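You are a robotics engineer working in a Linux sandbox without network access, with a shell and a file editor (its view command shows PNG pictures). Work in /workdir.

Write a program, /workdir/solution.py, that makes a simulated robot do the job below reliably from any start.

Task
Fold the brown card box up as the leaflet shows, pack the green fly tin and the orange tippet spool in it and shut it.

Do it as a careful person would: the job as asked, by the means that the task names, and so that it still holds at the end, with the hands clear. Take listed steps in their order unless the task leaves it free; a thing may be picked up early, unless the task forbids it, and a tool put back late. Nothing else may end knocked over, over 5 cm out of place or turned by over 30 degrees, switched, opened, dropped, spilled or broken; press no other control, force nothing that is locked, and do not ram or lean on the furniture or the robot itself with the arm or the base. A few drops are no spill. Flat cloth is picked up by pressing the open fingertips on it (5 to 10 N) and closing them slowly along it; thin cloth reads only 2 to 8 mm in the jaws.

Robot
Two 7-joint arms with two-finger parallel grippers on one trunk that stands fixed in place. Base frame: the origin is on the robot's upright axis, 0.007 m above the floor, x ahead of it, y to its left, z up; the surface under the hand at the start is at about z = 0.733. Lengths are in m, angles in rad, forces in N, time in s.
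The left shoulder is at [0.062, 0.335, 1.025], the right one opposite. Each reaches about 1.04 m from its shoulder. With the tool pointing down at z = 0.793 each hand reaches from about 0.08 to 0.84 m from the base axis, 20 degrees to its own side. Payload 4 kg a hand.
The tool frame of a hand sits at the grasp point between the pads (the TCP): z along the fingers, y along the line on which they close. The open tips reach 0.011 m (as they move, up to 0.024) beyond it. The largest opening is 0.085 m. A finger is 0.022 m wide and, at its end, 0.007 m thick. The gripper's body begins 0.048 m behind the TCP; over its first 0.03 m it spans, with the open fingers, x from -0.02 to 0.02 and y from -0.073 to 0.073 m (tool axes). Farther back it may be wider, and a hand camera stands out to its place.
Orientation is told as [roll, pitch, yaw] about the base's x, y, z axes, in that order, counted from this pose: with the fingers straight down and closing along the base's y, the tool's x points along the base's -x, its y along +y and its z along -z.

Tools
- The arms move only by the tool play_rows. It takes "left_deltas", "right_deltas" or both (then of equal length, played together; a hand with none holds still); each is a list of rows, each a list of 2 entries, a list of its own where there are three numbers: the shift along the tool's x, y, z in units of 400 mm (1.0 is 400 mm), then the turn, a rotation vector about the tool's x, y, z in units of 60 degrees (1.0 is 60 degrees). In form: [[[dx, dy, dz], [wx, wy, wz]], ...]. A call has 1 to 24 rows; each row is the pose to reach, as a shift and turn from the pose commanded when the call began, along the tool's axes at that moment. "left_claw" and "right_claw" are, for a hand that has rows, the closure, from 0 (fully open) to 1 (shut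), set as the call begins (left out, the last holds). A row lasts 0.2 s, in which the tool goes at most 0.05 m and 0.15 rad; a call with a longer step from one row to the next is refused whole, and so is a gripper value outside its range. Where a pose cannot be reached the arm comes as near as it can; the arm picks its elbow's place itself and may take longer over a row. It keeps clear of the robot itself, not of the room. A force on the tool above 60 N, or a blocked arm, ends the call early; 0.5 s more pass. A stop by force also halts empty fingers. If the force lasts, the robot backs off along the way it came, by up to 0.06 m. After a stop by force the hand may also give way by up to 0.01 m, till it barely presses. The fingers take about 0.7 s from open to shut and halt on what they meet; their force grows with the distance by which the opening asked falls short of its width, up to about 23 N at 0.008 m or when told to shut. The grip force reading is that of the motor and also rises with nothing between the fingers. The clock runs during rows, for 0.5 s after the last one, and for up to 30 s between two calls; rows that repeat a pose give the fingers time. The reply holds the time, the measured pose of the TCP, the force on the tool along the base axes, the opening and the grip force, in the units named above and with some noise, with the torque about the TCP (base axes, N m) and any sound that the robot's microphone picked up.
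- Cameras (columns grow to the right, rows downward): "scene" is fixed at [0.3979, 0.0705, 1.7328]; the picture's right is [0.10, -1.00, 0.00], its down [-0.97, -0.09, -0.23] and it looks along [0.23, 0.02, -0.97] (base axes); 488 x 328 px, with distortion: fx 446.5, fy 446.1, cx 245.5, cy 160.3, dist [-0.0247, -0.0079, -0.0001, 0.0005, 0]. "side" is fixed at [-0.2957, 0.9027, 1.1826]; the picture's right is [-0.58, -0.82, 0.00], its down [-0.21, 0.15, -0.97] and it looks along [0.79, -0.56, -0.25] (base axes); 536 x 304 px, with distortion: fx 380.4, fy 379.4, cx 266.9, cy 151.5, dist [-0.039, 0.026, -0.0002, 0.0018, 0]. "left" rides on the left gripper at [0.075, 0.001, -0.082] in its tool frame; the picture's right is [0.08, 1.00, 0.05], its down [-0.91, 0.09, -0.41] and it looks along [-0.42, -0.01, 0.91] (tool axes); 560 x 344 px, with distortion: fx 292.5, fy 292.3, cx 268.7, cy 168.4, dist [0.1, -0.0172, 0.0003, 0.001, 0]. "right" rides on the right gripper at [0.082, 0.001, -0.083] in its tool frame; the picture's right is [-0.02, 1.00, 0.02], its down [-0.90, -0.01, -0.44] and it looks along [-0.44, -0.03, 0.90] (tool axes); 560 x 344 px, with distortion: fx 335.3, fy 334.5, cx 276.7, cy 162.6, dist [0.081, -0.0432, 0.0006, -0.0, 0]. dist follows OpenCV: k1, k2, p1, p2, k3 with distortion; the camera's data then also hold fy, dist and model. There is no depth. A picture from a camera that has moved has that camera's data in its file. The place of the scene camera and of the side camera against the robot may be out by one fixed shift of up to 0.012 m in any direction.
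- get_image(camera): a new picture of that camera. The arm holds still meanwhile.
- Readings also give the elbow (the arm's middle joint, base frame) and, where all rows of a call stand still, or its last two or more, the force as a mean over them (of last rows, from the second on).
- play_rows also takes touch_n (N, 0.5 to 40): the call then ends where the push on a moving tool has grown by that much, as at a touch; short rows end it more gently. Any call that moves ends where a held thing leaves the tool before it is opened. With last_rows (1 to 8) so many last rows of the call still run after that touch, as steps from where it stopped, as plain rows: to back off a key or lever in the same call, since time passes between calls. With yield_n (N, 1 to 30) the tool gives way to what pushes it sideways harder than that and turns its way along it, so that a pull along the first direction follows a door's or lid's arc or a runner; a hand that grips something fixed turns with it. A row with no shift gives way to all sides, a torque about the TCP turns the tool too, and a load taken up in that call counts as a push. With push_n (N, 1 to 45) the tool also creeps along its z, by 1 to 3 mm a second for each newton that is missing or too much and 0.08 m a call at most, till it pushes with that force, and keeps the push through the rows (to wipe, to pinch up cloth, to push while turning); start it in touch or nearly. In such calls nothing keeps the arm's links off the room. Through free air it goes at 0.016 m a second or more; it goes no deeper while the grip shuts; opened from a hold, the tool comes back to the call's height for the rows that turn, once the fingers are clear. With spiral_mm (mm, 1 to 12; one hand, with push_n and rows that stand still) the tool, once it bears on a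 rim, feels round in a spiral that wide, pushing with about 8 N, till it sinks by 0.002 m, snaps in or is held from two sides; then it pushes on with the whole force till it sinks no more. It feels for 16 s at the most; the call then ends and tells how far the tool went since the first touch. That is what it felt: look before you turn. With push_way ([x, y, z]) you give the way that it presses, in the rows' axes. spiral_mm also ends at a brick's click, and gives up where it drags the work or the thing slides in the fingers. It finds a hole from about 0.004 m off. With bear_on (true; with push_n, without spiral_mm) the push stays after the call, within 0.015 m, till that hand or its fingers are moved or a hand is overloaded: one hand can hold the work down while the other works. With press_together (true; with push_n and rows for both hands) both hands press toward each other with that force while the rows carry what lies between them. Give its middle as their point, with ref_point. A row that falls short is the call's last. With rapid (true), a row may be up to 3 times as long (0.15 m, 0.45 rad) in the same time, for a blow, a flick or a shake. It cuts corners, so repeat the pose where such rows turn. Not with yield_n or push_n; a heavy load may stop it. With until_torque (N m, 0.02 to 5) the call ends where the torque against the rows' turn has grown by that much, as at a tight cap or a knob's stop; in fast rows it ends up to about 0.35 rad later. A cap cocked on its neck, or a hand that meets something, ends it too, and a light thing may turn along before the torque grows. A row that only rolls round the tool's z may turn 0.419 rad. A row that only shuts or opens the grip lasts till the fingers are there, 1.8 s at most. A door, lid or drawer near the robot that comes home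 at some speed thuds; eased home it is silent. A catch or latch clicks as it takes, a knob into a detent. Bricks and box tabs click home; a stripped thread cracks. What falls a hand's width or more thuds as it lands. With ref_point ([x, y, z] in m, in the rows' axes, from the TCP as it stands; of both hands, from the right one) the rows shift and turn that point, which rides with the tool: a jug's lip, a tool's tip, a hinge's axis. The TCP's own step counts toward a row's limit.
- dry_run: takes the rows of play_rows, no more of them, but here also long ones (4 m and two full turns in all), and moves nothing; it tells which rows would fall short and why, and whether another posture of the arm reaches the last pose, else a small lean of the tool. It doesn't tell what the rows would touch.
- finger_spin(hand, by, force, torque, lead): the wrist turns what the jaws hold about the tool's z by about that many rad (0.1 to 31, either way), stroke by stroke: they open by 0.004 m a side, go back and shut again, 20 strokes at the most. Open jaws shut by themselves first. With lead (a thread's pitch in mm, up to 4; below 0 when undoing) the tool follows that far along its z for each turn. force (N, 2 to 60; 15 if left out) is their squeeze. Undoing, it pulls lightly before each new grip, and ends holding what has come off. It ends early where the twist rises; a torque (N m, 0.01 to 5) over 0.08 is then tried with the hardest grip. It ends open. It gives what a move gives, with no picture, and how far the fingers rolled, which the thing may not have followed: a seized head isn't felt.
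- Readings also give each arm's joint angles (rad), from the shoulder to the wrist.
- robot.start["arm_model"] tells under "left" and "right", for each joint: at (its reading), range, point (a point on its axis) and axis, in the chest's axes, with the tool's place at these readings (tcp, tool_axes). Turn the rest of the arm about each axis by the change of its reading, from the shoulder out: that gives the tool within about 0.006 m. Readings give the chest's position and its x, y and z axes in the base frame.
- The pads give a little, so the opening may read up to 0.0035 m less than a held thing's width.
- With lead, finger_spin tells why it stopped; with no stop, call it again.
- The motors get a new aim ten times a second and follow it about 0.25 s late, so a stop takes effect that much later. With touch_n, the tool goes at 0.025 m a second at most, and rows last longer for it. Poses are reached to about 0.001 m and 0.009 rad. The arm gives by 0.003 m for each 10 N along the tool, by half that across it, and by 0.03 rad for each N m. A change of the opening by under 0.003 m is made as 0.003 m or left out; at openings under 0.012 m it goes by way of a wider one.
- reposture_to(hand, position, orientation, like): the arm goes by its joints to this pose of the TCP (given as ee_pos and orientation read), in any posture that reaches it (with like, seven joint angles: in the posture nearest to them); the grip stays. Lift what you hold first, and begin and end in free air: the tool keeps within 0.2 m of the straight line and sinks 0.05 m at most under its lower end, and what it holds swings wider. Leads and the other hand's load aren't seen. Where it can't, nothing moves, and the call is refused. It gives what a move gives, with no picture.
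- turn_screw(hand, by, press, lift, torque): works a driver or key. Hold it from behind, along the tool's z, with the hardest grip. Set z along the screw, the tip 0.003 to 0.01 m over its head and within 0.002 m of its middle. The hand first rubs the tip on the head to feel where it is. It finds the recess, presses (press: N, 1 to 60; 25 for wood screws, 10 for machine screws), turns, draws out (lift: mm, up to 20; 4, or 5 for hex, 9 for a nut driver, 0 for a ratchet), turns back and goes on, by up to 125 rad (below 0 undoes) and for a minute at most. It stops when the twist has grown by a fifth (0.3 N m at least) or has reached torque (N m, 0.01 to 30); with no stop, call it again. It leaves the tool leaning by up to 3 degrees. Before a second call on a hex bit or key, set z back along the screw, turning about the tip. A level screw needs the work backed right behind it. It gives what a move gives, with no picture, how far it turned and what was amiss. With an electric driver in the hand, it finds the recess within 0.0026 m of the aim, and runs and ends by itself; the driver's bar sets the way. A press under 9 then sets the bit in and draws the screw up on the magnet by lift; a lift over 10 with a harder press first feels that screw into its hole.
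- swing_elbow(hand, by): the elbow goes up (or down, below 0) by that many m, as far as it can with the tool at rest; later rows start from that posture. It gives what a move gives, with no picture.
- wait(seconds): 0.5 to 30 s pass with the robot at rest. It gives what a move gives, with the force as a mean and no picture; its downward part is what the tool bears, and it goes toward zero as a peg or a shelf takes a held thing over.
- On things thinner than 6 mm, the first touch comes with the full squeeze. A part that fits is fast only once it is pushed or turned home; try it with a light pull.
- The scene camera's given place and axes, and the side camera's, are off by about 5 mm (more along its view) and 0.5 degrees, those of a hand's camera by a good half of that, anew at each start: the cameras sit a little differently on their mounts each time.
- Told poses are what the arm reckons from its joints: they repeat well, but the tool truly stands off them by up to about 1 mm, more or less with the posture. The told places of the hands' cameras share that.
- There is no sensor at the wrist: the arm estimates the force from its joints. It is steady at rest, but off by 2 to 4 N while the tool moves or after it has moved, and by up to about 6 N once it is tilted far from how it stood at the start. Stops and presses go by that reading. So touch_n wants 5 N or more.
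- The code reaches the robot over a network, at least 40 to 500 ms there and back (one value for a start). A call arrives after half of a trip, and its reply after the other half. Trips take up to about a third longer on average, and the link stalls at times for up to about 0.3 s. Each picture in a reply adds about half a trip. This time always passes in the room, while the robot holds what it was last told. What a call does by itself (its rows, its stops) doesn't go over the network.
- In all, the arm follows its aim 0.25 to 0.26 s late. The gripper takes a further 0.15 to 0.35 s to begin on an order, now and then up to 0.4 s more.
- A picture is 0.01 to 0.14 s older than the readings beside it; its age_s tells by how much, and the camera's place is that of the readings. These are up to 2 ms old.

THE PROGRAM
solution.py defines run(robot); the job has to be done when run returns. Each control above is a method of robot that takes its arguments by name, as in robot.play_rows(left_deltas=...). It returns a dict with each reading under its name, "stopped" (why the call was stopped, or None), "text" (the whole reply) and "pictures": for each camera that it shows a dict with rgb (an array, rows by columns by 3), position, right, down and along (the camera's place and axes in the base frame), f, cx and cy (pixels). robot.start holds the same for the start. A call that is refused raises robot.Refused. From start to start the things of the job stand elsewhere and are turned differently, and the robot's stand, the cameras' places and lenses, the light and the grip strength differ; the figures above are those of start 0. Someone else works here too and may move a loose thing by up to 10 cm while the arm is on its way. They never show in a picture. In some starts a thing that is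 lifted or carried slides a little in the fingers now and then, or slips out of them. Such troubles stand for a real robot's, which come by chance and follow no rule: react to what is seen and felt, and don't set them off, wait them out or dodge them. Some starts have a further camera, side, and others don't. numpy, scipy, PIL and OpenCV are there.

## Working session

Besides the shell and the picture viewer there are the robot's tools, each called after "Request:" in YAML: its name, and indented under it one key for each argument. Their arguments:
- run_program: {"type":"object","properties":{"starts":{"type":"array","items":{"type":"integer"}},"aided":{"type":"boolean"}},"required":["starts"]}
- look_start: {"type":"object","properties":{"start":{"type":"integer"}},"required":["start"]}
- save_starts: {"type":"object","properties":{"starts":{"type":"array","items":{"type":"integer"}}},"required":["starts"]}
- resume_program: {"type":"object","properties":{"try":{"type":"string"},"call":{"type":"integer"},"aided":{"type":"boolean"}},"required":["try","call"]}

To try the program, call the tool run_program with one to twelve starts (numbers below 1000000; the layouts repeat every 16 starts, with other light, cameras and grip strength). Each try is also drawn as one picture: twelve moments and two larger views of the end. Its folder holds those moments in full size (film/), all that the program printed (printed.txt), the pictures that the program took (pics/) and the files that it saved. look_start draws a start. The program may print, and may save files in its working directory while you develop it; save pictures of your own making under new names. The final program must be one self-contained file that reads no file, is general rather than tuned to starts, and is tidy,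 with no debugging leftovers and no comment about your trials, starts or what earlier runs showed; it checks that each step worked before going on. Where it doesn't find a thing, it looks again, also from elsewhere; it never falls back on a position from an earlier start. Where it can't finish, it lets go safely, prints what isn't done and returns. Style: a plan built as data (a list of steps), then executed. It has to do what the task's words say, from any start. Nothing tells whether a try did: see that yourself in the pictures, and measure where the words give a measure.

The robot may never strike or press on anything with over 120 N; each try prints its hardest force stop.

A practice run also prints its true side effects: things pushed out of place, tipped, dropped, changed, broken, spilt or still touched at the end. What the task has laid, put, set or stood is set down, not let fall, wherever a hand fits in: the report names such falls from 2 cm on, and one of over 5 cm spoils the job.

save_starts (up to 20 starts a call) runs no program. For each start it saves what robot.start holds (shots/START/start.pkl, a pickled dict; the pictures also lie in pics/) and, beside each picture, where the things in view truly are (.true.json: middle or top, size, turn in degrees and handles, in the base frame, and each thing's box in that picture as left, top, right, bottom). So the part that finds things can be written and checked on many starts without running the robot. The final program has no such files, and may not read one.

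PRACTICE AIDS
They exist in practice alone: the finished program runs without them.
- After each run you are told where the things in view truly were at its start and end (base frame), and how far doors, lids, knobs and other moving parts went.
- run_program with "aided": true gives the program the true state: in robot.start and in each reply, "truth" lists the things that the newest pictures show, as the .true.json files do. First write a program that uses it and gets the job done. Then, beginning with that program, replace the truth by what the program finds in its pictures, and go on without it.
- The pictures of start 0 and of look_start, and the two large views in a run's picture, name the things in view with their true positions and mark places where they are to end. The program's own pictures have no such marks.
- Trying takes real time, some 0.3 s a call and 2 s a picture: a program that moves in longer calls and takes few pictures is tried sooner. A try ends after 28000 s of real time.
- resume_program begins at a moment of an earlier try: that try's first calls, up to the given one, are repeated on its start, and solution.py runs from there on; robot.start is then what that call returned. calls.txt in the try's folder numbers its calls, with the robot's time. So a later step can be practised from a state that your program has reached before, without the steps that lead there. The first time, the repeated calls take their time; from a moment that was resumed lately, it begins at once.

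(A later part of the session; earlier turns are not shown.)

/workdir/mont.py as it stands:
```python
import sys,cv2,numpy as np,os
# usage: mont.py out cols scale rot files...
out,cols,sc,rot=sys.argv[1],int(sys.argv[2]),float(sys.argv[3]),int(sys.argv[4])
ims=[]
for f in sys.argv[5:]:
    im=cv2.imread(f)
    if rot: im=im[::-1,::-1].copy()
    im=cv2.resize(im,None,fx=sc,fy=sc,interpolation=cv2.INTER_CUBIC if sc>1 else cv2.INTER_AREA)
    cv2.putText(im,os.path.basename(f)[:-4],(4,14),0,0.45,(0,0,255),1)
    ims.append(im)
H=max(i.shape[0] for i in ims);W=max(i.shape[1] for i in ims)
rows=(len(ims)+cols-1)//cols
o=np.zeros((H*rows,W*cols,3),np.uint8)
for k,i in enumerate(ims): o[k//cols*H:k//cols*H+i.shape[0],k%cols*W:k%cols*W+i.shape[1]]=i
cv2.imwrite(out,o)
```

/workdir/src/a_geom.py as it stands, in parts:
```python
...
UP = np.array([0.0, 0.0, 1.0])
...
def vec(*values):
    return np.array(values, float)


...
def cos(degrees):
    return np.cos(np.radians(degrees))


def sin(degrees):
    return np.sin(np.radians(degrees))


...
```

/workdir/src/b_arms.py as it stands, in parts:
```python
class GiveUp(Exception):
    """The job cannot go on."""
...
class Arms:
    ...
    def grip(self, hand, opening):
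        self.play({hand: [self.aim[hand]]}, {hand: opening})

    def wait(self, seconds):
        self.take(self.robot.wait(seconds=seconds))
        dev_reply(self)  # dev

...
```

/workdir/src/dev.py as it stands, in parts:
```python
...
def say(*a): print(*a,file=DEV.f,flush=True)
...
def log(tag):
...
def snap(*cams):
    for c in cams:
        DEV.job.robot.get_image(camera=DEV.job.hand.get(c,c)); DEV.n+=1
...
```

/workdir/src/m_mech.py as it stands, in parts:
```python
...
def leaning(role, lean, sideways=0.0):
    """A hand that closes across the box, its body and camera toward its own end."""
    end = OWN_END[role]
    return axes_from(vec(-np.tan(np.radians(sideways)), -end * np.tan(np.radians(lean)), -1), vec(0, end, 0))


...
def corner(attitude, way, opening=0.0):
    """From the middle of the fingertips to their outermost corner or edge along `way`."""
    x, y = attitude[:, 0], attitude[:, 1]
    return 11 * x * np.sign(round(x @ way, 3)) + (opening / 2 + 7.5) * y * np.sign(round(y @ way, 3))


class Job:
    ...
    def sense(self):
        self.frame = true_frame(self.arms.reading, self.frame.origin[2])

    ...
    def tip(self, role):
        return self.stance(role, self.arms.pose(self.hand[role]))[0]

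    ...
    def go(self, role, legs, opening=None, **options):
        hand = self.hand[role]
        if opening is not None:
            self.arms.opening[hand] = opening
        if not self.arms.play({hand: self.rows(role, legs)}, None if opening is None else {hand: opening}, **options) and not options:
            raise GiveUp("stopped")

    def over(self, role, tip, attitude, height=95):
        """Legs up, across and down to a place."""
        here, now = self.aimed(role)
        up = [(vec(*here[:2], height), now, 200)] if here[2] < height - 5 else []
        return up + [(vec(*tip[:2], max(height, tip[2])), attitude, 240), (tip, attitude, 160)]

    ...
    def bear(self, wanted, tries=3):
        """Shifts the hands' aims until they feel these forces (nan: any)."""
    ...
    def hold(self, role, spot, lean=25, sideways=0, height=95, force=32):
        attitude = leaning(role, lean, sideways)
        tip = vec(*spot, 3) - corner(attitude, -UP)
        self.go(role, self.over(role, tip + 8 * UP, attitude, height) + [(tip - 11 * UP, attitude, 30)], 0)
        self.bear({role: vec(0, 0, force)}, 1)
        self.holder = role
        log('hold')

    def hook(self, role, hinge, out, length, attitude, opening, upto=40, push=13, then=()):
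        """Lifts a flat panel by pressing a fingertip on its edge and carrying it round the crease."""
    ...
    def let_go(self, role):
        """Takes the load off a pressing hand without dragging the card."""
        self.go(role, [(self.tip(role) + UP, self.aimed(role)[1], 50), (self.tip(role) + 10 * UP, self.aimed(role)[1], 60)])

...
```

```bash
cd /workdir
cat > e1.py <<'E'
def flatten(self, role, hinge, out, length, first, attitude, angle=172, dwell=8):
    legs = [(hinge + out * (length + 8) - self.edge(first, out, 0) + 2 * UP, first, 120)]
    for a in range(20, 80, 10):
        legs.append((hinge + out * (length * cos(a) - 1) + UP * max(2, length * sin(a) - 14) - self.edge(first, out, 0), first, 70))
    self.go(role, legs); log('70')
    radius = length - 14
    edge = corner(attitude, -out - 0.05 * UP)
    legs = [(hinge + out * (radius * cos(a) + 1.5 * sin(a)) + UP * (1.5 + radius * sin(a) - 1.5 * cos(a)) - edge, attitude, 70)
            for a in np.linspace(75, angle, 9)]
    self.go(role, legs[:6]); log('bent')
    self.go(role, legs[6:]); log('bent')
    self.bear({role: vec(np.nan, np.nan, 9)})
    self.arms.wait(dwell); log('dwelt')
    self.go(role, [(tip, att, 120) for tip, att, _ in legs[::-2]] + [(hinge + out * 14 + UP * (length + 12) - edge, attitude, 150)])
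    log('released')

def run(robot):
    j=Job(robot)
    try:
        for side in (-1,1):
            out,hinge=vec(side,0,0),vec(side*86.9,198,0)
            att=leaning('B',22)
            j.go('B',j.over('B',vec(side*140,240,70),att,70))
            if j.tip('F')[2]<15: j.let_go('F')
            j.sense()
            j.hold('F',(-side*25,170),lean=15,height=30 if j.tip('F')[2]<30 else 80)
            j.hook('B',hinge,out,45,att,0)
            j.sense()
            flatten(j,'B',hinge,out,45,att,att)
            j.go('B',[(vec(side*100,250,70),att,200)])
        j.let_go('F'); j.sense()
        j.hold('F',(0,150),lean=15,height=12)
        out,hinge=vec(0,1,0),vec(0,237,0)
        j.go('B',[(vec(0,300,70),leaning('B',0),200)])
        j.hook('B',hinge,out,46,leaning('B',0),0)
        j.sense()
        flatten(j,'B',hinge,out,46,leaning('B',0),leaning('B',10))
        j.let_go('F'); j.go('F',[(vec(0,150,90),leaning('F',15),200),(vec(0,30,110),leaning('F',25),200)]); j.go('B',[(vec(0,320,110),leaning('B',25),200)]); log('end')
        snap('F','B','scene')
    except GiveUp as e: say('GIVEUP',e)
E
./B 28 148
```

```text
(no output)
```

Request:
resume_program:
  try: "028_start10"
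  call: 148
  aided: true

```text
start 10: the program ran to its end; ended at 396 s after 63 calls; force stops 0; side effects: none; picture: runs/029_start10/film.png
truly, at the start (base frame, m): brown card box middle [0.519, 0.074, 0.735], turned 176.0 degrees; green fly tin middle [0.593, 0.405, 0.741], turned -45.0 degrees; brown card box inside top [0.519, 0.072, 0.736], turned 176.0 degrees; orange tippet spool middle [0.659, -0.314, 0.741], turned -74.0 degrees; brown card box lid flap middle [0.5, -0.185, 0.735], turned to -0.0 degrees (shut 90.0, open 0.0); brown card box lid middle [0.506, -0.104, 0.735], turned to -0.0 degrees (shut 90.0, open 0.0); brown card box left lid wing middle [0.613, -0.114, 0.735], turned to 0.0 degrees (shut 90.0, open 0.0); brown card box back wall middle [0.512, -0.017, 0.735], turned to -0.0 degrees (shut 90.0, open 0.0); brown card box right lid wing middle [0.399, -0.099, 0.735], turned to 0.0 degrees (shut 90.0, open 0.0); brown card box inner wall middle [0.53, 0.227, 0.735], turned to -0.0 degrees (shut 90.0, open 0.0); brown card box left back ear middle [0.631, -0.024, 0.735], turned to 0.0 degrees (shut 90.0, open 0.0); brown card box wall top middle [0.528, 0.197, 0.735], turned to -0.0 degrees (shut 90.0, open 0.0); brown card box front wall middle [0.525, 0.166, 0.735], turned to -0.0 degrees (shut 90.0, open 0.0); brown card box right back ear middle [0.394, -0.007, 0.735], turned to 0.0 degrees (shut 90.0, open 0.0); brown card box right front ear middle [0.407, 0.173, 0.735], turned to -0.0 degrees (shut 90.0, open 0.0); brown card box left front ear middle [0.644, 0.156, 0.735], turned to -0.0 degrees (shut 90.0, open 0.0)
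truly, at the end (base frame, m): brown card box middle [0.526, 0.076, 0.735], turned 176.0 degrees; green fly tin middle [0.593, 0.405, 0.741], turned -45.0 degrees; brown card box inside top [0.526, 0.075, 0.736], turned 176.0 degrees; orange tippet spool middle [0.659, -0.314, 0.741], turned -74.0 degrees; brown card box wall top middle [0.53, 0.137, 0.79], turned to 93.9 degrees (shut 90.0, open 0.0); brown card box left back ear middle [0.584, 0.01, 0.762], turned to 88.0 degrees (shut 90.0, open 0.0); brown card box right back ear middle [0.46, 0.019, 0.762], turned to 87.8 degrees (shut 90.0, open 0.0); brown card box inner wall middle [0.53, 0.133, 0.762], turned to 85.3 degrees (shut 90.0, open 0.0); brown card box front wall middle [0.53, 0.14, 0.762], turned to 89.5 degrees (shut 90.0, open 0.0); brown card box left side middle [0.617, 0.07, 0.762], turned to 89.8 degrees (shut 90.0, open 0.0); brown card box right side middle [0.435, 0.082, 0.762], turned to 89.9 degrees (shut 90.0, open 0.0); brown card box left front ear middle [0.592, 0.133, 0.762], turned to 89.6 degrees (shut 90.0, open 0.0); brown card box right front ear middle [0.468, 0.141, 0.762], turned to 89.6 degrees (shut 90.0, open 0.0); brown card box lid flap middle [0.51, -0.155, 0.757], turned to 103.2 degrees (shut 90.0, open 0.0); brown card box back wall middle [0.52, -0.015, 0.735], turned to -0.0 degrees (shut 90.0, open 0.0); brown card box lid middle [0.514, -0.102, 0.735], turned to 0.0 degrees (shut 90.0, open 0.0)
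truly, parts that move: brown card box lid flap turns from 90 (shut) to 0 (open) degrees: -0 at the start, -0 to 172 on the way, 103.2 at the end; brown card box lid turns from 90 (shut) to 0 (open) degrees: -0 at the start, -0.1 to -0 on the way, 0 at the end; brown card box left lid wing turns from 90 (shut) to 0 (open) degrees: 0 at the start, 0 to 0 on the way, 0 at the end; brown card box back wall turns from 90 (shut) to 0 (open) degrees: -0 at the start, -0 to 0.1 on the way, -0 at the end; brown card box right lid wing turns from 90 (shut) to 0 (open) degrees: 0 at the start, 0 to 172 on the way, 103 at the end; brown card box inner wall turns from 90 (shut) to 0 (open) degrees: -0 at the start, -0 to 108.8 on the way, 85.3 at the end; brown card box left back ear turns from 90 (shut) to 0 (open) degrees: 0 at the start, 0 to 88.1 on the way, 88 at the end; brown card box wall top turns from 90 (shut) to 0 (open) degrees: -0 at the start, -0 to 97.2 on the way, 93.9 at the end
```

```bash
cd /workdir && ./L
```

```text
#151 290s bear: F[24.1 181.2 5.2]f[6 -2 26] B[-136.4 240.7 70.0]f[-1 1 -1] box[-0 -0 1]176 FW=90 IW=85 LBE=88 LFE=90 LS=90 RBE=88 RFE=90 RS=90 WT=94 
#151 290s hold: F[24.1 181.2 5.2]f[6 -2 26] B[-136.4 240.7 70.0]f[-1 1 -1] box[-0 -0 1]176  
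#152 292s floor -2.0: F[24.1 181.2 5.2]f[6 -2 26] B[-144.6 187.8 2.6]f[0 1 0] box[-0 -0 1]176  
#154 294s bear: F[24.2 181.1 5.2]f[11 -3 32] B[-138.4 188.4 4.8]f[-11 -2 -2] box[-0 -0 1]176  
#155 295s bear: F[24.2 181.1 5.2]f[9 1 30] B[-138.3 188.4 5.1]f[-12 -1 -2] box[-0 -0 1]176  
#156 296s hook20: F[24.7 181.1 5.2]f[9 1 31] B[-133.3 188.7 20.0]f[-11 0 -1] box[-0 -0 1]176  
#157 298s hooked: F[24.7 181.0 5.2]f[9 1 30] B[-124.1 188.6 34.7]f[-8 -1 2] box[-0 -0 1]176  
#158 299s unhooked: F[24.7 181.2 5.3]f[-0 4 27] B[-148.6 188.5 30.5]f[-1 1 -2] box[-0 -0 1]176  
#159 301s 70: F[24.6 180.8 5.3]f[1 4 27] B[-110.8 189.0 33.1]f[-4 2 0] box[-0 -0 1]176  
#160 303s bent: F[24.6 180.8 5.3]f[1 4 27] B[-73.3 188.3 28.9]f[-3 1 1] box[-0 -0 1]176  
#161 304s bent: F[24.6 180.8 5.3]f[1 4 27] B[-62.9 187.9 12.8]f[-1 0 3] box[-0 -0 1]176  
#162 305s bear: F[24.6 180.8 5.3]f[1 4 27] B[-62.3 188.1 8.9]f[0 2 3] box[-0 -0 1]176  
#163 306s bear: F[24.6 180.8 5.3]f[0 4 27] B[-62.2 188.1 8.6]f[2 1 7] box[-0 -0 1]176  
#164 307s bear: F[24.6 180.8 5.3]f[1 4 27] B[-62.2 188.1 8.5]f[2 2 9] box[-0 -0 1]176  
#165 316s dwelt: F[24.6 180.8 5.3]f[0 4 27] B[-62.3 188.1 8.5]f[2 2 9] box[-0 -0 1]176  
#166 318s released: F[24.6 180.8 5.3]f[1 4 26] B[-107.6 188.3 60.1]f[-0 0 -2] box[-0 -0 1]176  
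#171 327s bear: F[-26.2 181.7 5.3]f[4 -3 26] B[138.9 240.6 69.6]f[-1 1 -1] box[-1 1 1]176  
#171 327s hold: F[-26.2 181.7 5.3]f[4 -3 26] B[138.9 240.6 69.6]f[-1 1 -1] box[-1 1 1]176  
#172 329s floor -3.1: F[-26.2 181.7 5.3]f[4 -3 26] B[144.8 188.1 1.5]f[-1 1 -0] box[-1 1 1]176  
#174 331s bear: F[-26.0 181.5 5.4]f[-6 3 24] B[142.4 187.7 0.9]f[12 3 3] box[-1 1 1]176  
#175 332s bear: F[-26.0 181.5 5.3]f[-7 -1 30] B[142.4 187.7 0.8]f[13 1 5] box[-1 1 1]176  
#176 333s bear: F[-26.0 181.5 5.3]f[-8 -0 30] B[142.4 187.7 0.8]f[13 1 5] box[-1 1 1]176  
#177 335s hook20: F[-25.0 180.8 5.3]f[-8 -0 30] B[137.2 187.4 14.5]f[9 1 -2] box[-0 0 1]176 RW=14 
#178 336s hooked: F[-25.0 180.8 5.3]f[-8 -0 30] B[130.0 187.6 29.2]f[11 3 3] box[-0 0 1]176 RW=35 
#179 337s unhooked: F[-25.0 180.9 5.3]f[-0 -3 35] B[149.0 187.8 29.5]f[-1 1 -2] box[-0 0 1]176 RW=13 
#180 339s 70: F[-25.1 180.9 5.3]f[-1 -2 35] B[110.7 187.5 31.0]f[2 1 -2] box[-0 0 1]176 RW=79 
#181 341s bent: F[-25.0 180.9 5.3]f[-1 -3 35] B[73.0 187.7 28.4]f[1 -1 0] box[-0 0 1]176 RW=131 
#182 343s bent: F[-25.0 180.9 5.3]f[-1 -2 35] B[62.2 187.9 12.1]f[-1 1 2] box[-0 0 1]176 RW=167 
#183 344s bear: F[-25.0 180.9 5.3]f[-1 -3 35] B[61.8 187.9 9.4]f[-2 1 3] box[-0 0 1]176 RW=172 
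#184 345s bear: F[-25.0 180.9 5.3]f[-1 -2 35] B[61.8 187.9 9.1]f[-0 2 9] box[-0 0 1]176  
#185 353s dwelt: F[-25.0 180.9 5.3]f[-1 -2 35] B[61.8 187.9 9.1]f[-0 2 9] box[-0 0 1]176  
#186 355s released: F[-25.0 180.9 5.3]f[-1 -2 35] B[108.0 187.6 60.8]f[-1 0 -2] box[-0 0 1]176 RW=103 
#190 361s bear: F[-1.1 161.1 5.3]f[5 -4 26] B[99.0 250.7 69.5]f[-2 0 -2] box[-0 1 1]176  
#190 361s hold: F[-1.1 161.1 5.3]f[5 -4 26] B[99.0 250.7 69.5]f[-2 0 -2] box[-0 1 1]176  
#192 364s floor -1.6: F[-1.1 161.1 5.3]f[5 -4 26] B[-0.3 299.9 -1.1]f[1 -1 3] box[-0 1 1]176  
#194 366s bear: F[-1.2 161.1 5.1]f[4 -10 31] B[-0.8 296.4 -0.9]f[1 13 3] box[-0 1 1]176  
#195 367s bear: F[-1.1 161.1 5.1]f[2 -10 32] B[-0.8 296.4 -0.9]f[1 13 3] box[-0 1 1]176  
#196 369s hook20: F[-0.0 160.3 5.1]f[2 -10 32] B[0.5 293.5 12.8]f[-0 12 -2] box[0 -0 1]176 FL=17 
#197 370s hooked: F[-0.0 160.3 5.1]f[1 -10 32] B[0.5 284.5 29.5]f[2 13 6] box[0 -0 1]176 FL=41 
#198 371s unhooked: F[0.1 160.3 5.3]f[-0 -2 30] B[0.1 303.8 27.2]f[-1 -1 -0] box[0 -0 1]176 FL=16 
#199 374s 70: F[0.1 160.2 5.3]f[-0 -2 29] B[-1.0 264.1 29.6]f[1 4 1] box[0 -0 1]176 FL=72 
#200 376s bent: F[0.1 160.2 5.3]f[-0 -2 29] B[0.3 227.1 22.6]f[1 5 2] box[0 -0 1]176 FL=133 
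   !! hands 4 mm apart at [15 183 119] in call 201
#201 377s bent: F[0.1 160.2 5.3]f[-0 -2 29] B[-0.2 215.9 6.2]f[1 2 2] box[0 -0 1]176 FL=169 
   !! hands 4 mm apart at [-15 184 125] in call 202
#202 378s bear: F[0.1 160.2 5.3]f[-0 -2 29] B[-0.3 215.9 5.1]f[2 1 7] box[0 -0 1]176 FL=170 
   !! hands 4 mm apart at [-15 184 124] in call 203
#203 379s bear: F[0.1 160.2 5.3]f[-0 -2 29] B[-0.3 215.8 4.8]f[3 1 9] box[0 -0 1]176 FL=172 
#204 387s dwelt: F[0.1 160.2 5.3]f[-0 -2 29] B[-0.4 215.8 4.8]f[3 2 9] box[0 -0 1]176  
   !! hands 4 mm apart at [15 183 119] in call 205
#205 389s released: F[0.1 160.2 5.3]f[-0 -2 29] B[0.4 261.8 55.7]f[0 0 -1] box[0 -0 1]176 FL=103 
#208 395s end: F[-0.6 30.7 109.9]f[0 -1 -0] B[-0.1 320.8 109.5]f[-2 2 -1] box[0 -0 1]176  
```

```bash
cd /workdir && python3 mont.py v/a.png 2 1.4 0 runs/029*/pics/*.png
```

```text
(no output)
```

View /workdir/v/a.png

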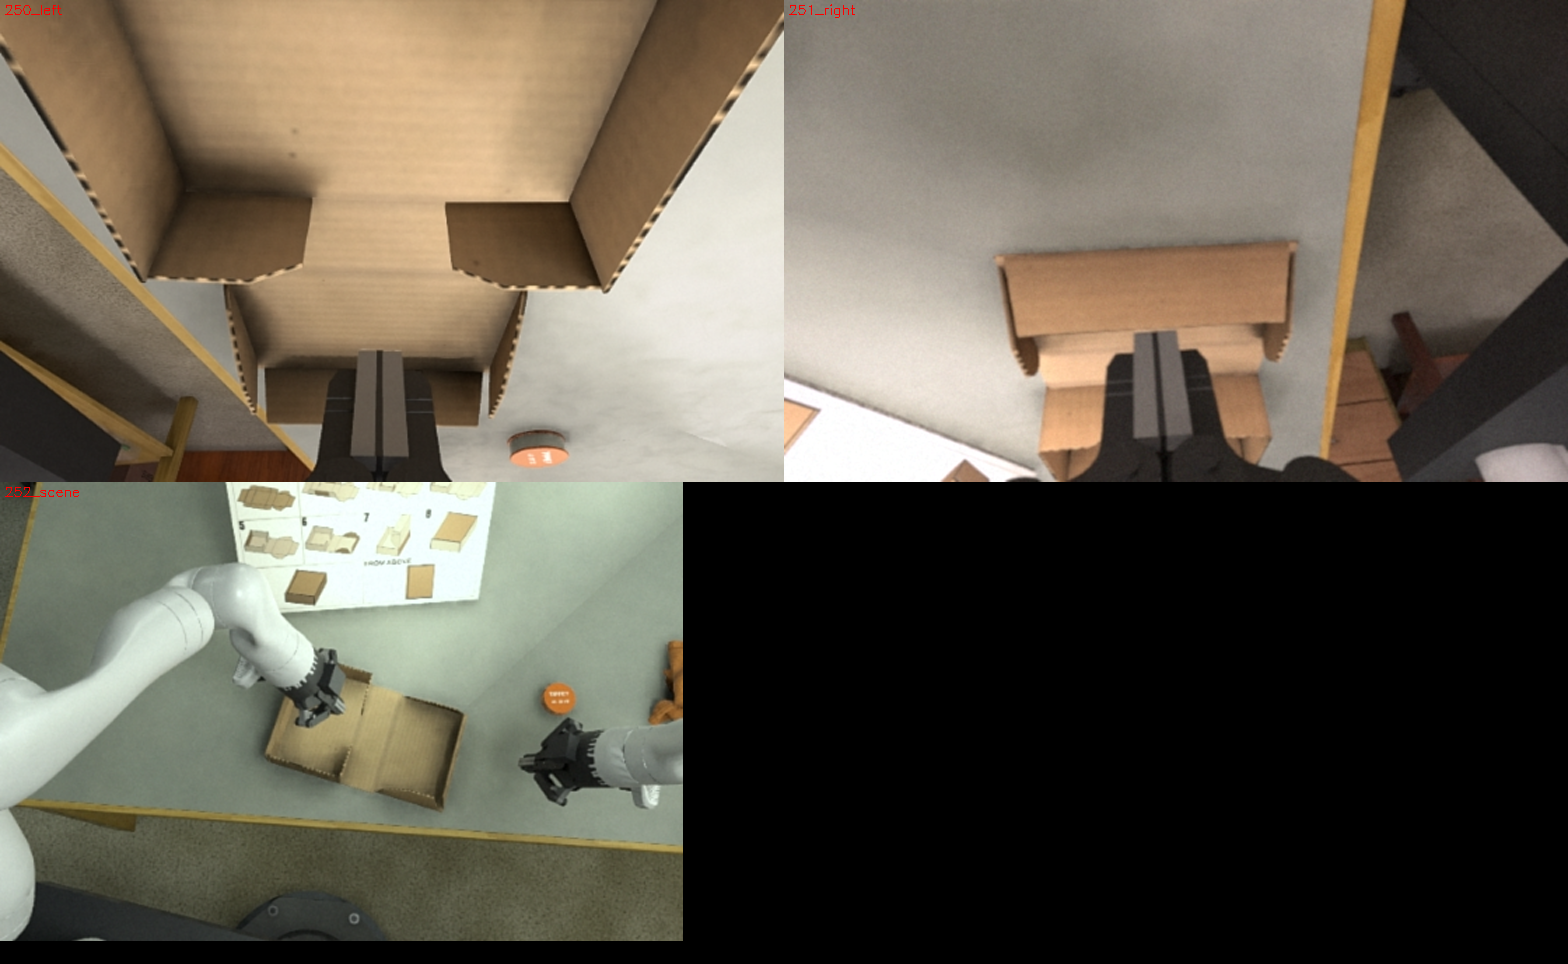

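```bash
cd /workdir && python3 - <<'E'
s=open('e1.py').read()
f=s[:s.index('def run')]
open('src/m_mech.py','a').write('\n'+''.join('    '+l if l.strip() else l for l in f.splitlines(True)))
E
cp e1.py v/e_wings.py
cat > e1.py <<'E'
def run(robot):
    j=Job(robot)
    def leg(y,z,lean,speed=80):
        att=leaning('B',lean)
        return vec(0,y,z)+11*att[:,0],att,speed
    try:
        j.sense()
        j.hold('F',(0,0))
        out,hinge=vec(0,1,0),vec(0,64,0)
        arc=[leg(64+174.5*cos(a)+1.5*sin(a),174.5*sin(a)-d,l,100) for a,d,l in [(40,6,0),(50,14,5),(60,20,10),(70,24,15),(80,28,22),(88,32,25)]]
        j.hook('B',hinge,out,174.5,leaning('B',0),0,upto=30,push=10,then=arc)
        j.go('B',[leg(66,90,30)]); log('down')
        j.go('B',[leg(60,45,30)]); log('down')
        j.arms.wait(5); log('w')
        j.go('B',[leg(66,90,30),leg(72,140,25),leg(120,135,20),leg(185,120,20),leg(215,120,20)]); log('rel')
        j.let_go('F'); j.sense()
        att=leaning('F',25)
        j.go('F',j.over('F',vec(0,-72,48)+11*att[:,0],att,75)+[(vec(0,-66,48)+11*att[:,0],att,30)]); log('stop')
        snap('scene')
        j.go('B',[leg(120,125,20),leg(75,110,28),leg(68,92,30)]); log('up')
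        for a in range(0,91,10):
            d=35
            j.go('B',[leg(64-d*sin(a)+1.5*cos(a)-8,56.7+d*cos(a)+1.5*sin(a)-4*sin(a),30-a/3,40)]); log('a %d'%a)
        for y in (0,-25,-50):
            j.go('B',[leg(y,55,0,40)]); log('y %d'%y)
        for z in (50,45,40):
            j.go('B',[leg(-50,z,0,20)]); log('z %d'%z)
        j.arms.wait(8); log('w')
        for z in (55,62,70,90,130):
            j.go('B',[leg(-50,z,0,40)]); log('z %d'%z)
        j.go('B',[leg(120,200,20,150)]); j.go('F',[(vec(0,-150,110),att,150)]); log('off')
        snap('F','B','scene')
    except GiveUp as e: say('GIVEUP',e)
E
./B 29 211
```

```text
Traceback (most recent call last):
  File "<stdin>", line 5, in <module>
IndexError: list index out of range
```

Request:
resume_program:
  try: "029_start10"
  call: 211
  aided: true

```text
start 10: the program crashed; ended at 396 s after 0 calls; force stops 0; side effects: none; picture: runs/030_start10/film.png
truly, at the start (base frame, m): brown card box middle [0.519, 0.074, 0.735], turned 176.0 degrees; green fly tin middle [0.593, 0.405, 0.741], turned -45.0 degrees; brown card box inside top [0.519, 0.072, 0.736], turned 176.0 degrees; orange tippet spool middle [0.659, -0.314, 0.741], turned -74.0 degrees; brown card box lid flap middle [0.5, -0.185, 0.735], turned to -0.0 degrees (shut 90.0, open 0.0); brown card box lid middle [0.506, -0.104, 0.735], turned to -0.0 degrees (shut 90.0, open 0.0); brown card box left lid wing middle [0.613, -0.114, 0.735], turned to 0.0 degrees (shut 90.0, open 0.0); brown card box back wall middle [0.512, -0.017, 0.735], turned to -0.0 degrees (shut 90.0, open 0.0); brown card box right lid wing middle [0.399, -0.099, 0.735], turned to 0.0 degrees (shut 90.0, open 0.0); brown card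 box inner wall middle [0.53, 0.227, 0.735], turned to -0.0 degrees (shut 90.0, open 0.0); brown card box left back ear middle [0.631, -0.024, 0.735], turned to 0.0 degrees (shut 90.0, open 0.0); brown card box wall top middle [0.528, 0.197, 0.735], turned to -0.0 degrees (shut 90.0, open 0.0); brown card box front wall middle [0.525, 0.166, 0.735], turned to -0.0 degrees (shut 90.0, open 0.0); brown card box right back ear middle [0.394, -0.007, 0.735], turned to 0.0 degrees (shut 90.0, open 0.0); brown card box right front ear middle [0.407, 0.173, 0.735], turned to -0.0 degrees (shut 90.0, open 0.0); brown card box left front ear middle [0.644, 0.156, 0.735], turned to -0.0 degrees (shut 90.0, open 0.0)
truly, at the end (base frame, m): brown card box middle [0.526, 0.076, 0.735], turned 176.0 degrees; green fly tin middle [0.593, 0.405, 0.741], turned -45.0 degrees; brown card box inside top [0.526, 0.075, 0.736], turned 176.0 degrees; orange tippet spool middle [0.659, -0.314, 0.741], turned -74.0 degrees; brown card box wall top middle [0.53, 0.137, 0.79], turned to 93.9 degrees (shut 90.0, open 0.0); brown card box left back ear middle [0.584, 0.01, 0.762], turned to 88.0 degrees (shut 90.0, open 0.0); brown card box right back ear middle [0.46, 0.019, 0.762], turned to 87.8 degrees (shut 90.0, open 0.0); brown card box inner wall middle [0.53, 0.133, 0.762], turned to 85.3 degrees (shut 90.0, open 0.0); brown card box front wall middle [0.53, 0.14, 0.762], turned to 89.5 degrees (shut 90.0, open 0.0); brown card box left side middle [0.617, 0.07, 0.762], turned to 89.8 degrees (shut 90.0, open 0.0); brown card box right side middle [0.435, 0.082, 0.762], turned to 89.9 degrees (shut 90.0, open 0.0); brown card box left front ear middle [0.592, 0.133, 0.762], turned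 to 89.6 degrees (shut 90.0, open 0.0); brown card box right front ear middle [0.468, 0.141, 0.762], turned to 89.6 degrees (shut 90.0, open 0.0); brown card box lid flap middle [0.51, -0.155, 0.757], turned to 103.2 degrees (shut 90.0, open 0.0); brown card box back wall middle [0.52, -0.015, 0.735], turned to -0.0 degrees (shut 90.0, open 0.0); brown card box lid middle [0.514, -0.102, 0.735], turned to 0.0 degrees (shut 90.0, open 0.0)
truly, parts that move: brown card box lid flap turns from 90 (shut) to 0 (open) degrees: -0 at the start, -0 to 172 on the way, 103.2 at the end; brown card box lid turns from 90 (shut) to 0 (open) degrees: -0 at the start, -0 to -0 on the way, 0 at the end; brown card box left lid wing turns from 90 (shut) to 0 (open) degrees: 0 at the start, 0 to 172 on the way, 103.2 at the end; brown card box back wall turns from 90 (shut) to 0 (open) degrees: -0 at the start, -0 to -0 on the way, -0 at the end; brown card box right lid wing turns from 90 (shut) to 0 (open) degrees: 0 at the start, 0 to 172 on the way, 103 at the end; brown card box inner wall turns from 90 (shut) to 0 (open) degrees: -0 at the start, -0 to 85.3 on the way, 85.3 at the end; brown card box left back ear turns from 90 (shut) to 0 (open) degrees: 0 at the start, 0 to 88 on the way, 88 at the end; brown card box wall top turns from 90 (shut) to 0 (open) degrees: -0 at the start, -0 to 94 on the way, 93.9 at the end
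Traceback (most recent call last):
  File "solution.py", line 541, in run
    j=Job(robot)
  File "solution.py", line 309, in __init__
    dev_begin(robot)
    ~~~~~~~~~^^^^^^^
  File "solution.py", line 232, in dev_begin
    if RESUME:
       ^^^^^^
NameError: name 'RESUME' is not defined
```

```bash
cd /workdir && ./L; python3 mont.py v/a.png 2 1.4 0 runs/030*/pics/*.png
```

```text
(no output)
```

```bash
cd /workdir && sed -i "s/s=\[x for x in S if x\['n'\]==int(sys.argv\[2\])\]\[-1\]/s=[x for x in S if x['n']<=int(sys.argv[2])][-1]; s['n']=int(sys.argv[2])/" B && grep -n "x\['n'\]" B && grep -c "def flatten" src/m_mech.py && head -5 e1.py && ./B 29 211 && head -c 200 src/_state.py; ls runs | tail -3
```

```text
8:    s=[x for x in S if x['n']<=int(sys.argv[2])][-1]; s['n']=int(sys.argv[2])
1
def run(robot):
    j=Job(robot)
    def leg(y,z,lean,speed=80):
        att=leaning('B',lean)
        return vec(0,y,z)+11*att[:,0],att,speed

RESUME = {'n': 211, 'aim': {'left': [[0.5249907895297257, 0.05618979600642114, 0.8654478569754872], [[0.06213785830401342, 0.9976468889969469, -0.028975359188511626], [0.9041751442108211, -0.06856154028_start10
029_start10
030_start10
```

Request:
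resume_program:
  try: "029_start10"
  call: 211
  aided: true

```text
start 10: the program ran to its end; ended at 472 s after 50 calls; force stops 0; side effects: none; picture: runs/031_start10/film.png
truly, at the start (base frame, m): brown card box middle [0.519, 0.074, 0.735], turned 176.0 degrees; green fly tin middle [0.593, 0.405, 0.741], turned -45.0 degrees; brown card box inside top [0.519, 0.072, 0.736], turned 176.0 degrees; orange tippet spool middle [0.659, -0.314, 0.741], turned -74.0 degrees; brown card box lid flap middle [0.5, -0.185, 0.735], turned to -0.0 degrees (shut 90.0, open 0.0); brown card box lid middle [0.506, -0.104, 0.735], turned to -0.0 degrees (shut 90.0, open 0.0); brown card box left lid wing middle [0.613, -0.114, 0.735], turned to 0.0 degrees (shut 90.0, open 0.0); brown card box back wall middle [0.512, -0.017, 0.735], turned to -0.0 degrees (shut 90.0, open 0.0); brown card box right lid wing middle [0.399, -0.099, 0.735], turned to 0.0 degrees (shut 90.0, open 0.0); brown card box inner wall middle [0.53, 0.227, 0.735], turned to -0.0 degrees (shut 90.0, open 0.0); brown card box left back ear middle [0.631, -0.024, 0.735], turned to 0.0 degrees (shut 90.0, open 0.0); brown card box wall top middle [0.528, 0.197, 0.735], turned to -0.0 degrees (shut 90.0, open 0.0); brown card box front wall middle [0.525, 0.166, 0.735], turned to -0.0 degrees (shut 90.0, open 0.0); brown card box right back ear middle [0.394, -0.007, 0.735], turned to 0.0 degrees (shut 90.0, open 0.0); brown card box right front ear middle [0.407, 0.173, 0.735], turned to -0.0 degrees (shut 90.0, open 0.0); brown card box left front ear middle [0.644, 0.156, 0.735], turned to -0.0 degrees (shut 90.0, open 0.0)
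truly, at the end (base frame, m): brown card box middle [0.526, 0.075, 0.735], turned 176.0 degrees; green fly tin middle [0.593, 0.405, 0.741], turned -45.0 degrees; brown card box inside top [0.526, 0.074, 0.736], turned 176.0 degrees; orange tippet spool middle [0.659, -0.314, 0.741], turned -74.0 degrees; brown card box wall top middle [0.53, 0.136, 0.79], turned to 93.9 degrees (shut 90.0, open 0.0); brown card box front wall middle [0.53, 0.14, 0.762], turned to 89.5 degrees (shut 90.0, open 0.0); brown card box inner wall middle [0.53, 0.133, 0.762], turned to 85.3 degrees (shut 90.0, open 0.0); brown card box left front ear middle [0.592, 0.132, 0.762], turned to 89.6 degrees (shut 90.0, open 0.0); brown card box right front ear middle [0.468, 0.14, 0.762], turned to 89.6 degrees (shut 90.0, open 0.0); brown card box lid flap middle [0.51, -0.153, 0.77], turned to 103.1 degrees (shut 90.0, open 0.0); brown card box right side middle [0.435, 0.082, 0.762], turned to 89.9 degrees (shut 90.0, open 0.0); brown card box left side middle [0.617, 0.069, 0.762], turned to 89.7 degrees (shut 90.0, open 0.0); brown card box left lid wing middle [0.596, -0.108, 0.761], turned to 103.1 degrees (shut 90.0, open 0.0); brown card box right lid wing middle [0.431, -0.097, 0.761], turned to 103.0 degrees (shut 90.0, open 0.0); brown card box left back ear middle [0.584, 0.01, 0.762], turned to 88.0 degrees (shut 90.0, open 0.0); brown card box right back ear middle [0.46, 0.018, 0.762], turned to 87.8 degrees (shut 90.0, open 0.0)
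truly, parts that move: brown card box lid flap turns from 90 (shut) to 0 (open) degrees: -0 at the start, -0 to 105.6 on the way, 103.1 at the end; brown card box lid turns from 90 (shut) to 0 (open) degrees: -0 at the start, -0 to 28.3 on the way, 6.4 at the end; brown card box left lid wing turns from 90 (shut) to 0 (open) degrees: 0 at the start, 0 to 103.1 on the way, 103.1 at the end; brown card box back wall turns from 90 (shut) to 0 (open) degrees: -0 at the start, -0 to 11.3 on the way, -0 at the end; brown card box right lid wing turns from 90 (shut) to 0 (open) degrees: 0 at the start, 0 to 103 on the way, 103 at the end; brown card box inner wall turns from 90 (shut) to 0 (open) degrees: -0 at the start, -0 to 85.3 on the way, 85.3 at the end; brown card box left back ear turns from 90 (shut) to 0 (open) degrees: 0 at the start, 0 to 88 on the way, 88 at the end; brown card box wall top turns from 90 (shut) to 0 (open) degrees: -0 at the start, -0 to 93.9 on the way, 93.9 at the end
```

```bash
cd /workdir && ./L; python3 mont.py v/a.png 2 1.4 0 $(ls -d runs/* | tail -1)/pics/*.png
```

```text
#213 399s bear: F[-0.3 11.0 6.8]f[2 -0 28] B[0.5 320.9 109.7]f[-2 2 -1] box[-0 0 1]176 FL=103 FW=90 IW=85 LBE=88 LFE=90 LS=90 RBE=88 RFE=90 RS=90 WT=94 
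#213 399s hold: F[-0.3 11.0 6.8]f[2 -0 28] B[0.5 320.9 109.7]f[-2 2 -1] box[-0 0 1]176  
#214 401s floor -1.8: F[-0.3 11.0 6.8]f[2 -0 28] B[0.1 255.4 -1.3]f[-0 -1 2] box[-0 0 1]176  
#216 404s bear: F[-0.2 11.0 6.7]f[4 -8 32] B[0.3 249.5 -1.2]f[1 11 4] box[-0 0 1]176  
#217 405s bear: F[-0.4 11.1 7.0]f[-1 -5 31] B[0.3 249.4 -1.2]f[1 11 5] box[-0 0 1]176  
#218 407s hook20: F[-0.1 11.0 7.0]f[-1 -5 31] B[0.1 237.3 57.2]f[1 8 1] box[0 0 1]176 BW=9 FL=106 LID=16 
#219 408s hooked: F[-0.1 11.0 7.0]f[-1 -5 31] B[0.0 220.8 85.2]f[-0 4 2] box[0 0 1]176 BW=11 FL=104 LID=28 
#220 409s then: F[-0.1 11.0 7.0]f[-1 -6 30] B[1.4 209.8 106.0]f[-0 -1 -1] box[0 0 1]176 BW=0 LID=6 
#221 410s then: F[-0.1 11.0 7.0]f[-1 -6 31] B[0.4 188.7 118.6]f[-0 0 -0] box[0 0 1]176  
#222 411s then: F[-0.1 11.0 7.0]f[-1 -5 31] B[0.1 163.5 129.9]f[-1 1 -0] box[0 0 1]176  
#223 412s then: F[0.0 11.0 7.0]f[-1 -5 31] B[0.6 136.6 136.7]f[-0 0 -1] box[0 0 1]176  
#224 413s then: F[0.0 11.0 7.0]f[-1 -5 31] B[0.1 106.7 139.7]f[-1 2 -1] box[0 0 1]176  
#225 414s then: F[0.0 11.1 7.0]f[-1 -5 31] B[0.4 82.5 137.6]f[-2 1 -0] box[0 0 1]176 LW=103 
#226 415s bear: F[0.1 11.1 7.1]f[-1 -0 32] B[0.1 82.1 137.7]f[-1 1 -0] box[0 0 1]176  
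#227 418s down: F[0.1 11.1 7.1]f[-1 -0 32] B[-0.1 76.0 84.2]f[-1 1 0] box[0 0 1]176  
#228 419s down: F[0.1 11.1 7.1]f[-1 -1 32] B[-0.5 70.1 39.5]f[-1 2 -0] box[0 0 1]176  
#229 424s w: F[0.1 11.1 7.1]f[-1 -1 32] B[-0.5 70.0 39.1]f[-1 2 -0] box[0 0 1]176  
#230 428s rel: F[0.1 11.1 7.1]f[-1 -1 33] B[0.1 226.1 115.9]f[-0 0 -1] box[0 0 1]176  
#232 432s stop: F[0.4 -76.3 43.6]f[-0 -2 -2] B[-0.7 225.2 115.8]f[-1 0 -1] box[-0 -0 1]176 RW=103 
#234 436s up: F[0.3 -76.0 43.7]f[-0 -1 -2] B[-0.2 76.8 87.3]f[-1 1 -1] box[-0 -0 1]176  
#235 438s a 0: F[0.3 -76.0 43.7]f[-0 -1 -2] B[0.1 68.0 86.5]f[-2 1 -0] box[-0 -0 1]176  
#236 439s a 10: F[0.3 -76.1 43.7]f[0 -1 -1] B[-0.2 61.7 85.3]f[-2 1 -2] box[-0 -0 1]176  
#237 440s a 20: F[0.3 -76.1 43.7]f[0 -2 -1] B[-0.3 55.9 84.3]f[-2 0 -1] box[-0 -0 1]176  
#238 441s a 30: F[0.2 -75.8 43.8]f[1 -0 -0] B[-0.0 50.6 81.8]f[-1 1 -1] box[-0 -0 1]176  
#239 442s a 40: F[0.3 -76.2 43.7]f[1 0 -0] B[0.4 45.5 78.6]f[-1 -0 -1] box[-0 -0 1]176  
#240 443s a 50: F[0.3 -76.1 43.8]f[0 0 1] B[0.1 41.9 73.6]f[-2 1 -0] box[-0 -0 1]176  
#241 444s a 60: F[0.3 -76.0 43.8]f[-0 -0 1] B[-0.5 38.2 69.9]f[-1 1 -1] box[-0 -0 1]176  
#242 444s a 70: F[0.3 -75.9 43.7]f[-1 -1 2] B[-0.3 34.8 64.6]f[-0 0 -1] box[-0 -0 1]176  
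#243 445s a 80: F[0.3 -75.9 43.8]f[-1 -1 2] B[-0.4 34.2 59.2]f[-0 -0 -1] box[-0 -0 1]176  
#244 446s a 90: F[0.2 -76.0 43.8]f[-1 -1 2] B[0.2 33.2 53.6]f[1 -1 -1] box[-0 -0 1]176  
#245 447s y 0: F[0.3 -76.0 43.8]f[-0 -1 2] B[0.1 11.9 54.8]f[0 -1 -1] box[-0 -0 1]176  
   !! hands 6 mm apart at [-15 -67 161] in call 246
#246 449s y -25: F[0.3 -76.0 43.8]f[-0 -1 2] B[0.2 -13.9 55.0]f[-0 -0 -1] box[-0 -0 1]176  
   !! hands 1 mm apart at [15 -78 170] in call 247
#247 450s y -50: F[-2.4 -83.1 43.5]f[-1 -13 -1] B[-2.2 -32.7 54.0]f[3 11 0] box[-0 -0 1]176  
   !! hands 3 mm apart at [15 -92 168] in call 248
#248 451s z 50: F[-2.2 -83.3 41.7]f[-1 -13 -5] B[-2.8 -34.7 51.6]f[3 11 4] box[-0 -0 1]176  
   !! hands 3 mm apart at [-15 -85 160] in call 249
#249 452s z 45: F[-1.9 -83.4 39.7]f[-3 -12 -7] B[-2.6 -35.1 49.6]f[3 10 7] box[-0 -0 1]176  
   !! hands 3 mm apart at [15 -92 176] in call 250
#250 453s z 40: F[-1.9 -84.2 38.0]f[-3 -12 -12] B[-3.4 -36.7 47.4]f[4 10 11] box[-0 -0 1]176  
#251 462s w: F[-1.9 -84.1 37.9]f[-3 -12 -11] B[-3.5 -36.5 47.2]f[4 10 10] box[-0 -0 1]176  
   !! hands 3 mm apart at [-15 -92 172] in call 252
#252 463s z 55: F[-2.5 -83.1 43.6]f[-0 -13 -2] B[-2.0 -33.2 54.1]f[2 10 -0] box[-0 -0 1]176  
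   !! hands 3 mm apart at [-15 -92 177] in call 253
#253 464s z 62: F[-2.1 -81.6 44.6]f[0 -11 -1] B[-2.4 -34.1 60.2]f[1 8 -1] box[-0 -0 1]176  
   !! hands 2 mm apart at [15 -85 172] in call 254
#254 465s z 70: F[-1.3 -79.7 44.2]f[0 -8 0] B[-1.6 -34.5 68.0]f[1 6 -1] box[-0 -0 1]176  
   !! hands 3 mm apart at [-15 -92 190] in call 255
#255 466s z 90: F[0.1 -75.5 43.5]f[1 -1 -1] B[-0.2 -38.9 89.3]f[-0 -1 -1] box[-0 1 1]176  
   !! hands 9 mm apart at [15 -85 203] in call 256
#256 468s z 130: F[0.0 -75.7 43.6]f[1 -1 -1] B[-0.7 -38.3 129.7]f[0 0 -1] box[-0 1 1]176  
#258 471s off: F[0.1 -150.2 110.6]f[1 0 0] B[0.3 130.7 195.5]f[-1 2 -1] box[-0 1 1]176  
```

```bash
cd /workdir
cat >> src/dev.py <<'E'
    if best[0]<0.0035: raise GiveUp('hands would meet')
E
cat > e1.py <<'E'
def run(robot):
    j=Job(robot)
    def leg(y,z,lean,speed=80):
        att=leaning('B',lean)
        return vec(0,y,z)+11*att[:,0],att,speed
    def on(a,along,off): return 64+along*cos(a)-off*sin(a),1.5+along*sin(a)+off*cos(a)
    try:
        j.sense()
        j.hold('F',(0,0))
        def wing(a,off=20,speed=80): return vec(86.9-off*0.2,*on(a,124+(off-20)*0.6,off)),leaning('B',30-0.7*a,-11),speed
        j.go('B',j.over('B',*wing(0,60)[:2],height=70)+[wing(0)],26); j.arms.grip(j.hand['B'],0); log('grip')
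        for a in (10,20,30,40,52):
            j.go('B',[wing(a)]); log('a %d'%a)
        j.arms.wait(2)
        j.go('B',[wing(40),wing(28)]); log('back')
        j.arms.grip(j.hand['B'],26); log('open')
        j.go('B',[wing(28,70,150),leg(245,150,30,200)]); j.go('B',[leg(250,55,35,200)],0); log('behind')
        for a,r,off,l in [(25,160,-12,35),(40,160,-7,35),(55,155,-2,35),(70,150,-1.5,32),(86,145,-1.5,30),(88,90,-1.5,30),(96,45,-1.5,30)]:
            j.go('B',[leg(*on(a,r,off),l,100)]); log('push %d'%a)
        j.arms.wait(3); log('w')
        j.go('B',[leg(*on(a,r,-1.5),30,120) for a,r in [(88,90),(84,145),(70,150),(55,155),(40,160)]]); log('rel')
        j.let_go('F'); j.sense()
        att=leaning('F',33)
        j.go('F',j.over('F',vec(0,-72,48)+11*att[:,0],att,75)+[(vec(0,-66,48)+11*att[:,0],att,30)]); log('stop')
        snap('scene')
        j.go('B',[leg(*on(a,r,-1.5),30,100) for a,r in [(55,155),(70,150),(84,145),(86,90)]]); log('up')
        for a in range(0,91,10):
            d=35
            j.go('B',[leg(64-d*sin(a)+1.5*cos(a)-8,56.7+d*cos(a)+1.5*sin(a)-4*sin(a),30-a/6,40)]); log('a %d'%a)
        for y in (0,-25,-48):
            j.go('B',[leg(y,62,15,40)]); log('y %d'%y)
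        for z in (56,50,45):
            j.go('B',[leg(-48,z,15,20)]); log('z %d'%z)
        j.arms.wait(8); log('w')
        for z in (60,66,75,95,130):
            j.go('B',[leg(-48,z,15,40)]); log('z %d'%z)
        j.go('B',[leg(120,200,20,150)]); j.go('F',[(vec(0,-150,110),att,150)]); log('off')
        snap('F','B','scene')
    except GiveUp as e: say('GIVEUP',e)
E
./B 29 211
```

```text
(no output)
```

Request:
resume_program:
  try: "029_start10"
  call: 211
  aided: true

```text
start 10: the program ran to its end; ended at 472 s after 54 calls; force stops 0; side effects: none; picture: runs/032_start10/film.png
truly, at the start (base frame, m): brown card box middle [0.519, 0.074, 0.735], turned 176.0 degrees; green fly tin middle [0.593, 0.405, 0.741], turned -45.0 degrees; brown card box inside top [0.519, 0.072, 0.736], turned 176.0 degrees; orange tippet spool middle [0.659, -0.314, 0.741], turned -74.0 degrees; brown card box lid flap middle [0.5, -0.185, 0.735], turned to -0.0 degrees (shut 90.0, open 0.0); brown card box lid middle [0.506, -0.104, 0.735], turned to -0.0 degrees (shut 90.0, open 0.0); brown card box left lid wing middle [0.613, -0.114, 0.735], turned to 0.0 degrees (shut 90.0, open 0.0); brown card box back wall middle [0.512, -0.017, 0.735], turned to -0.0 degrees (shut 90.0, open 0.0); brown card box right lid wing middle [0.399, -0.099, 0.735], turned to 0.0 degrees (shut 90.0, open 0.0); brown card box inner wall middle [0.53, 0.227, 0.735], turned to -0.0 degrees (shut 90.0, open 0.0); brown card box left back ear middle [0.631, -0.024, 0.735], turned to 0.0 degrees (shut 90.0, open 0.0); brown card box wall top middle [0.528, 0.197, 0.735], turned to -0.0 degrees (shut 90.0, open 0.0); brown card box front wall middle [0.525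, 0.166, 0.735], turned to -0.0 degrees (shut 90.0, open 0.0); brown card box right back ear middle [0.394, -0.007, 0.735], turned to 0.0 degrees (shut 90.0, open 0.0); brown card box right front ear middle [0.407, 0.173, 0.735], turned to -0.0 degrees (shut 90.0, open 0.0); brown card box left front ear middle [0.644, 0.156, 0.735], turned to -0.0 degrees (shut 90.0, open 0.0)
truly, at the end (base frame, m): brown card box middle [0.527, 0.078, 0.735], turned 177.0 degrees; green fly tin middle [0.593, 0.405, 0.741], turned -45.0 degrees; brown card box inside top [0.527, 0.076, 0.736], turned 177.0 degrees; orange tippet spool middle [0.659, -0.314, 0.741], turned -74.0 degrees; brown card box lid flap middle [0.525, 0.03, 0.88], turned to 102.7 degrees (shut 90.0, open 0.0); brown card box wall top middle [0.53, 0.139, 0.79], turned to 93.7 degrees (shut 90.0, open 0.0); brown card box lid middle [0.523, -0.005, 0.834], turned to 55.1 degrees (shut 90.0, open 0.0); brown card box front wall middle [0.53, 0.142, 0.762], turned to 89.5 degrees (shut 90.0, open 0.0); brown card box inner wall middle [0.53, 0.135, 0.762], turned to 85.5 degrees (shut 90.0, open 0.0); brown card box right lid wing middle [0.441, 0.018, 0.832], turned to 100.8 degrees (shut 90.0, open 0.0); brown card box left lid wing middle [0.607, 0.01, 0.832], turned to 102.9 degrees (shut 90.0, open 0.0); brown card box back wall middle [0.523, -0.004, 0.756], turned to 50.2 degrees (shut 90.0, open 0.0); brown card box left side middle [0.619, 0.074, 0.762], turned to 89.7 degrees (shut 90.0, open 0.0); brown card box right side middle [0.436, 0.082, 0.762], turned to 89.8 degrees (shut 90.0, open 0.0); brown card box right back ear middle [0.462, 0.019, 0.762], turned to 88.0 degrees (shut 90.0, open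 0.0); brown card box left back ear middle [0.586, 0.014, 0.762], turned to 88.2 degrees (shut 90.0, open 0.0)
truly, parts that move: brown card box lid flap turns from 90 (shut) to 0 (open) degrees: -0 at the start, -0 to 105.5 on the way, 102.7 at the end; brown card box lid turns from 90 (shut) to 0 (open) degrees: -0 at the start, -46 to 93.9 on the way, 55.1 at the end; brown card box left lid wing turns from 90 (shut) to 0 (open) degrees: 0 at the start, 0 to 103 on the way, 102.9 at the end; brown card box back wall turns from 90 (shut) to 0 (open) degrees: -0 at the start, -0 to 90.9 on the way, 50.2 at the end; brown card box right lid wing turns from 90 (shut) to 0 (open) degrees: 0 at the start, 0 to 103 on the way, 100.8 at the end; brown card box inner wall turns from 90 (shut) to 0 (open) degrees: -0 at the start, -0 to 85.5 on the way, 85.5 at the end; brown card box left back ear turns from 90 (shut) to 0 (open) degrees: 0 at the start, 0 to 104.6 on the way, 88.2 at the end; brown card box wall top turns from 90 (shut) to 0 (open) degrees: -0 at the start, -0 to 93.9 on the way, 93.7 at the end
```

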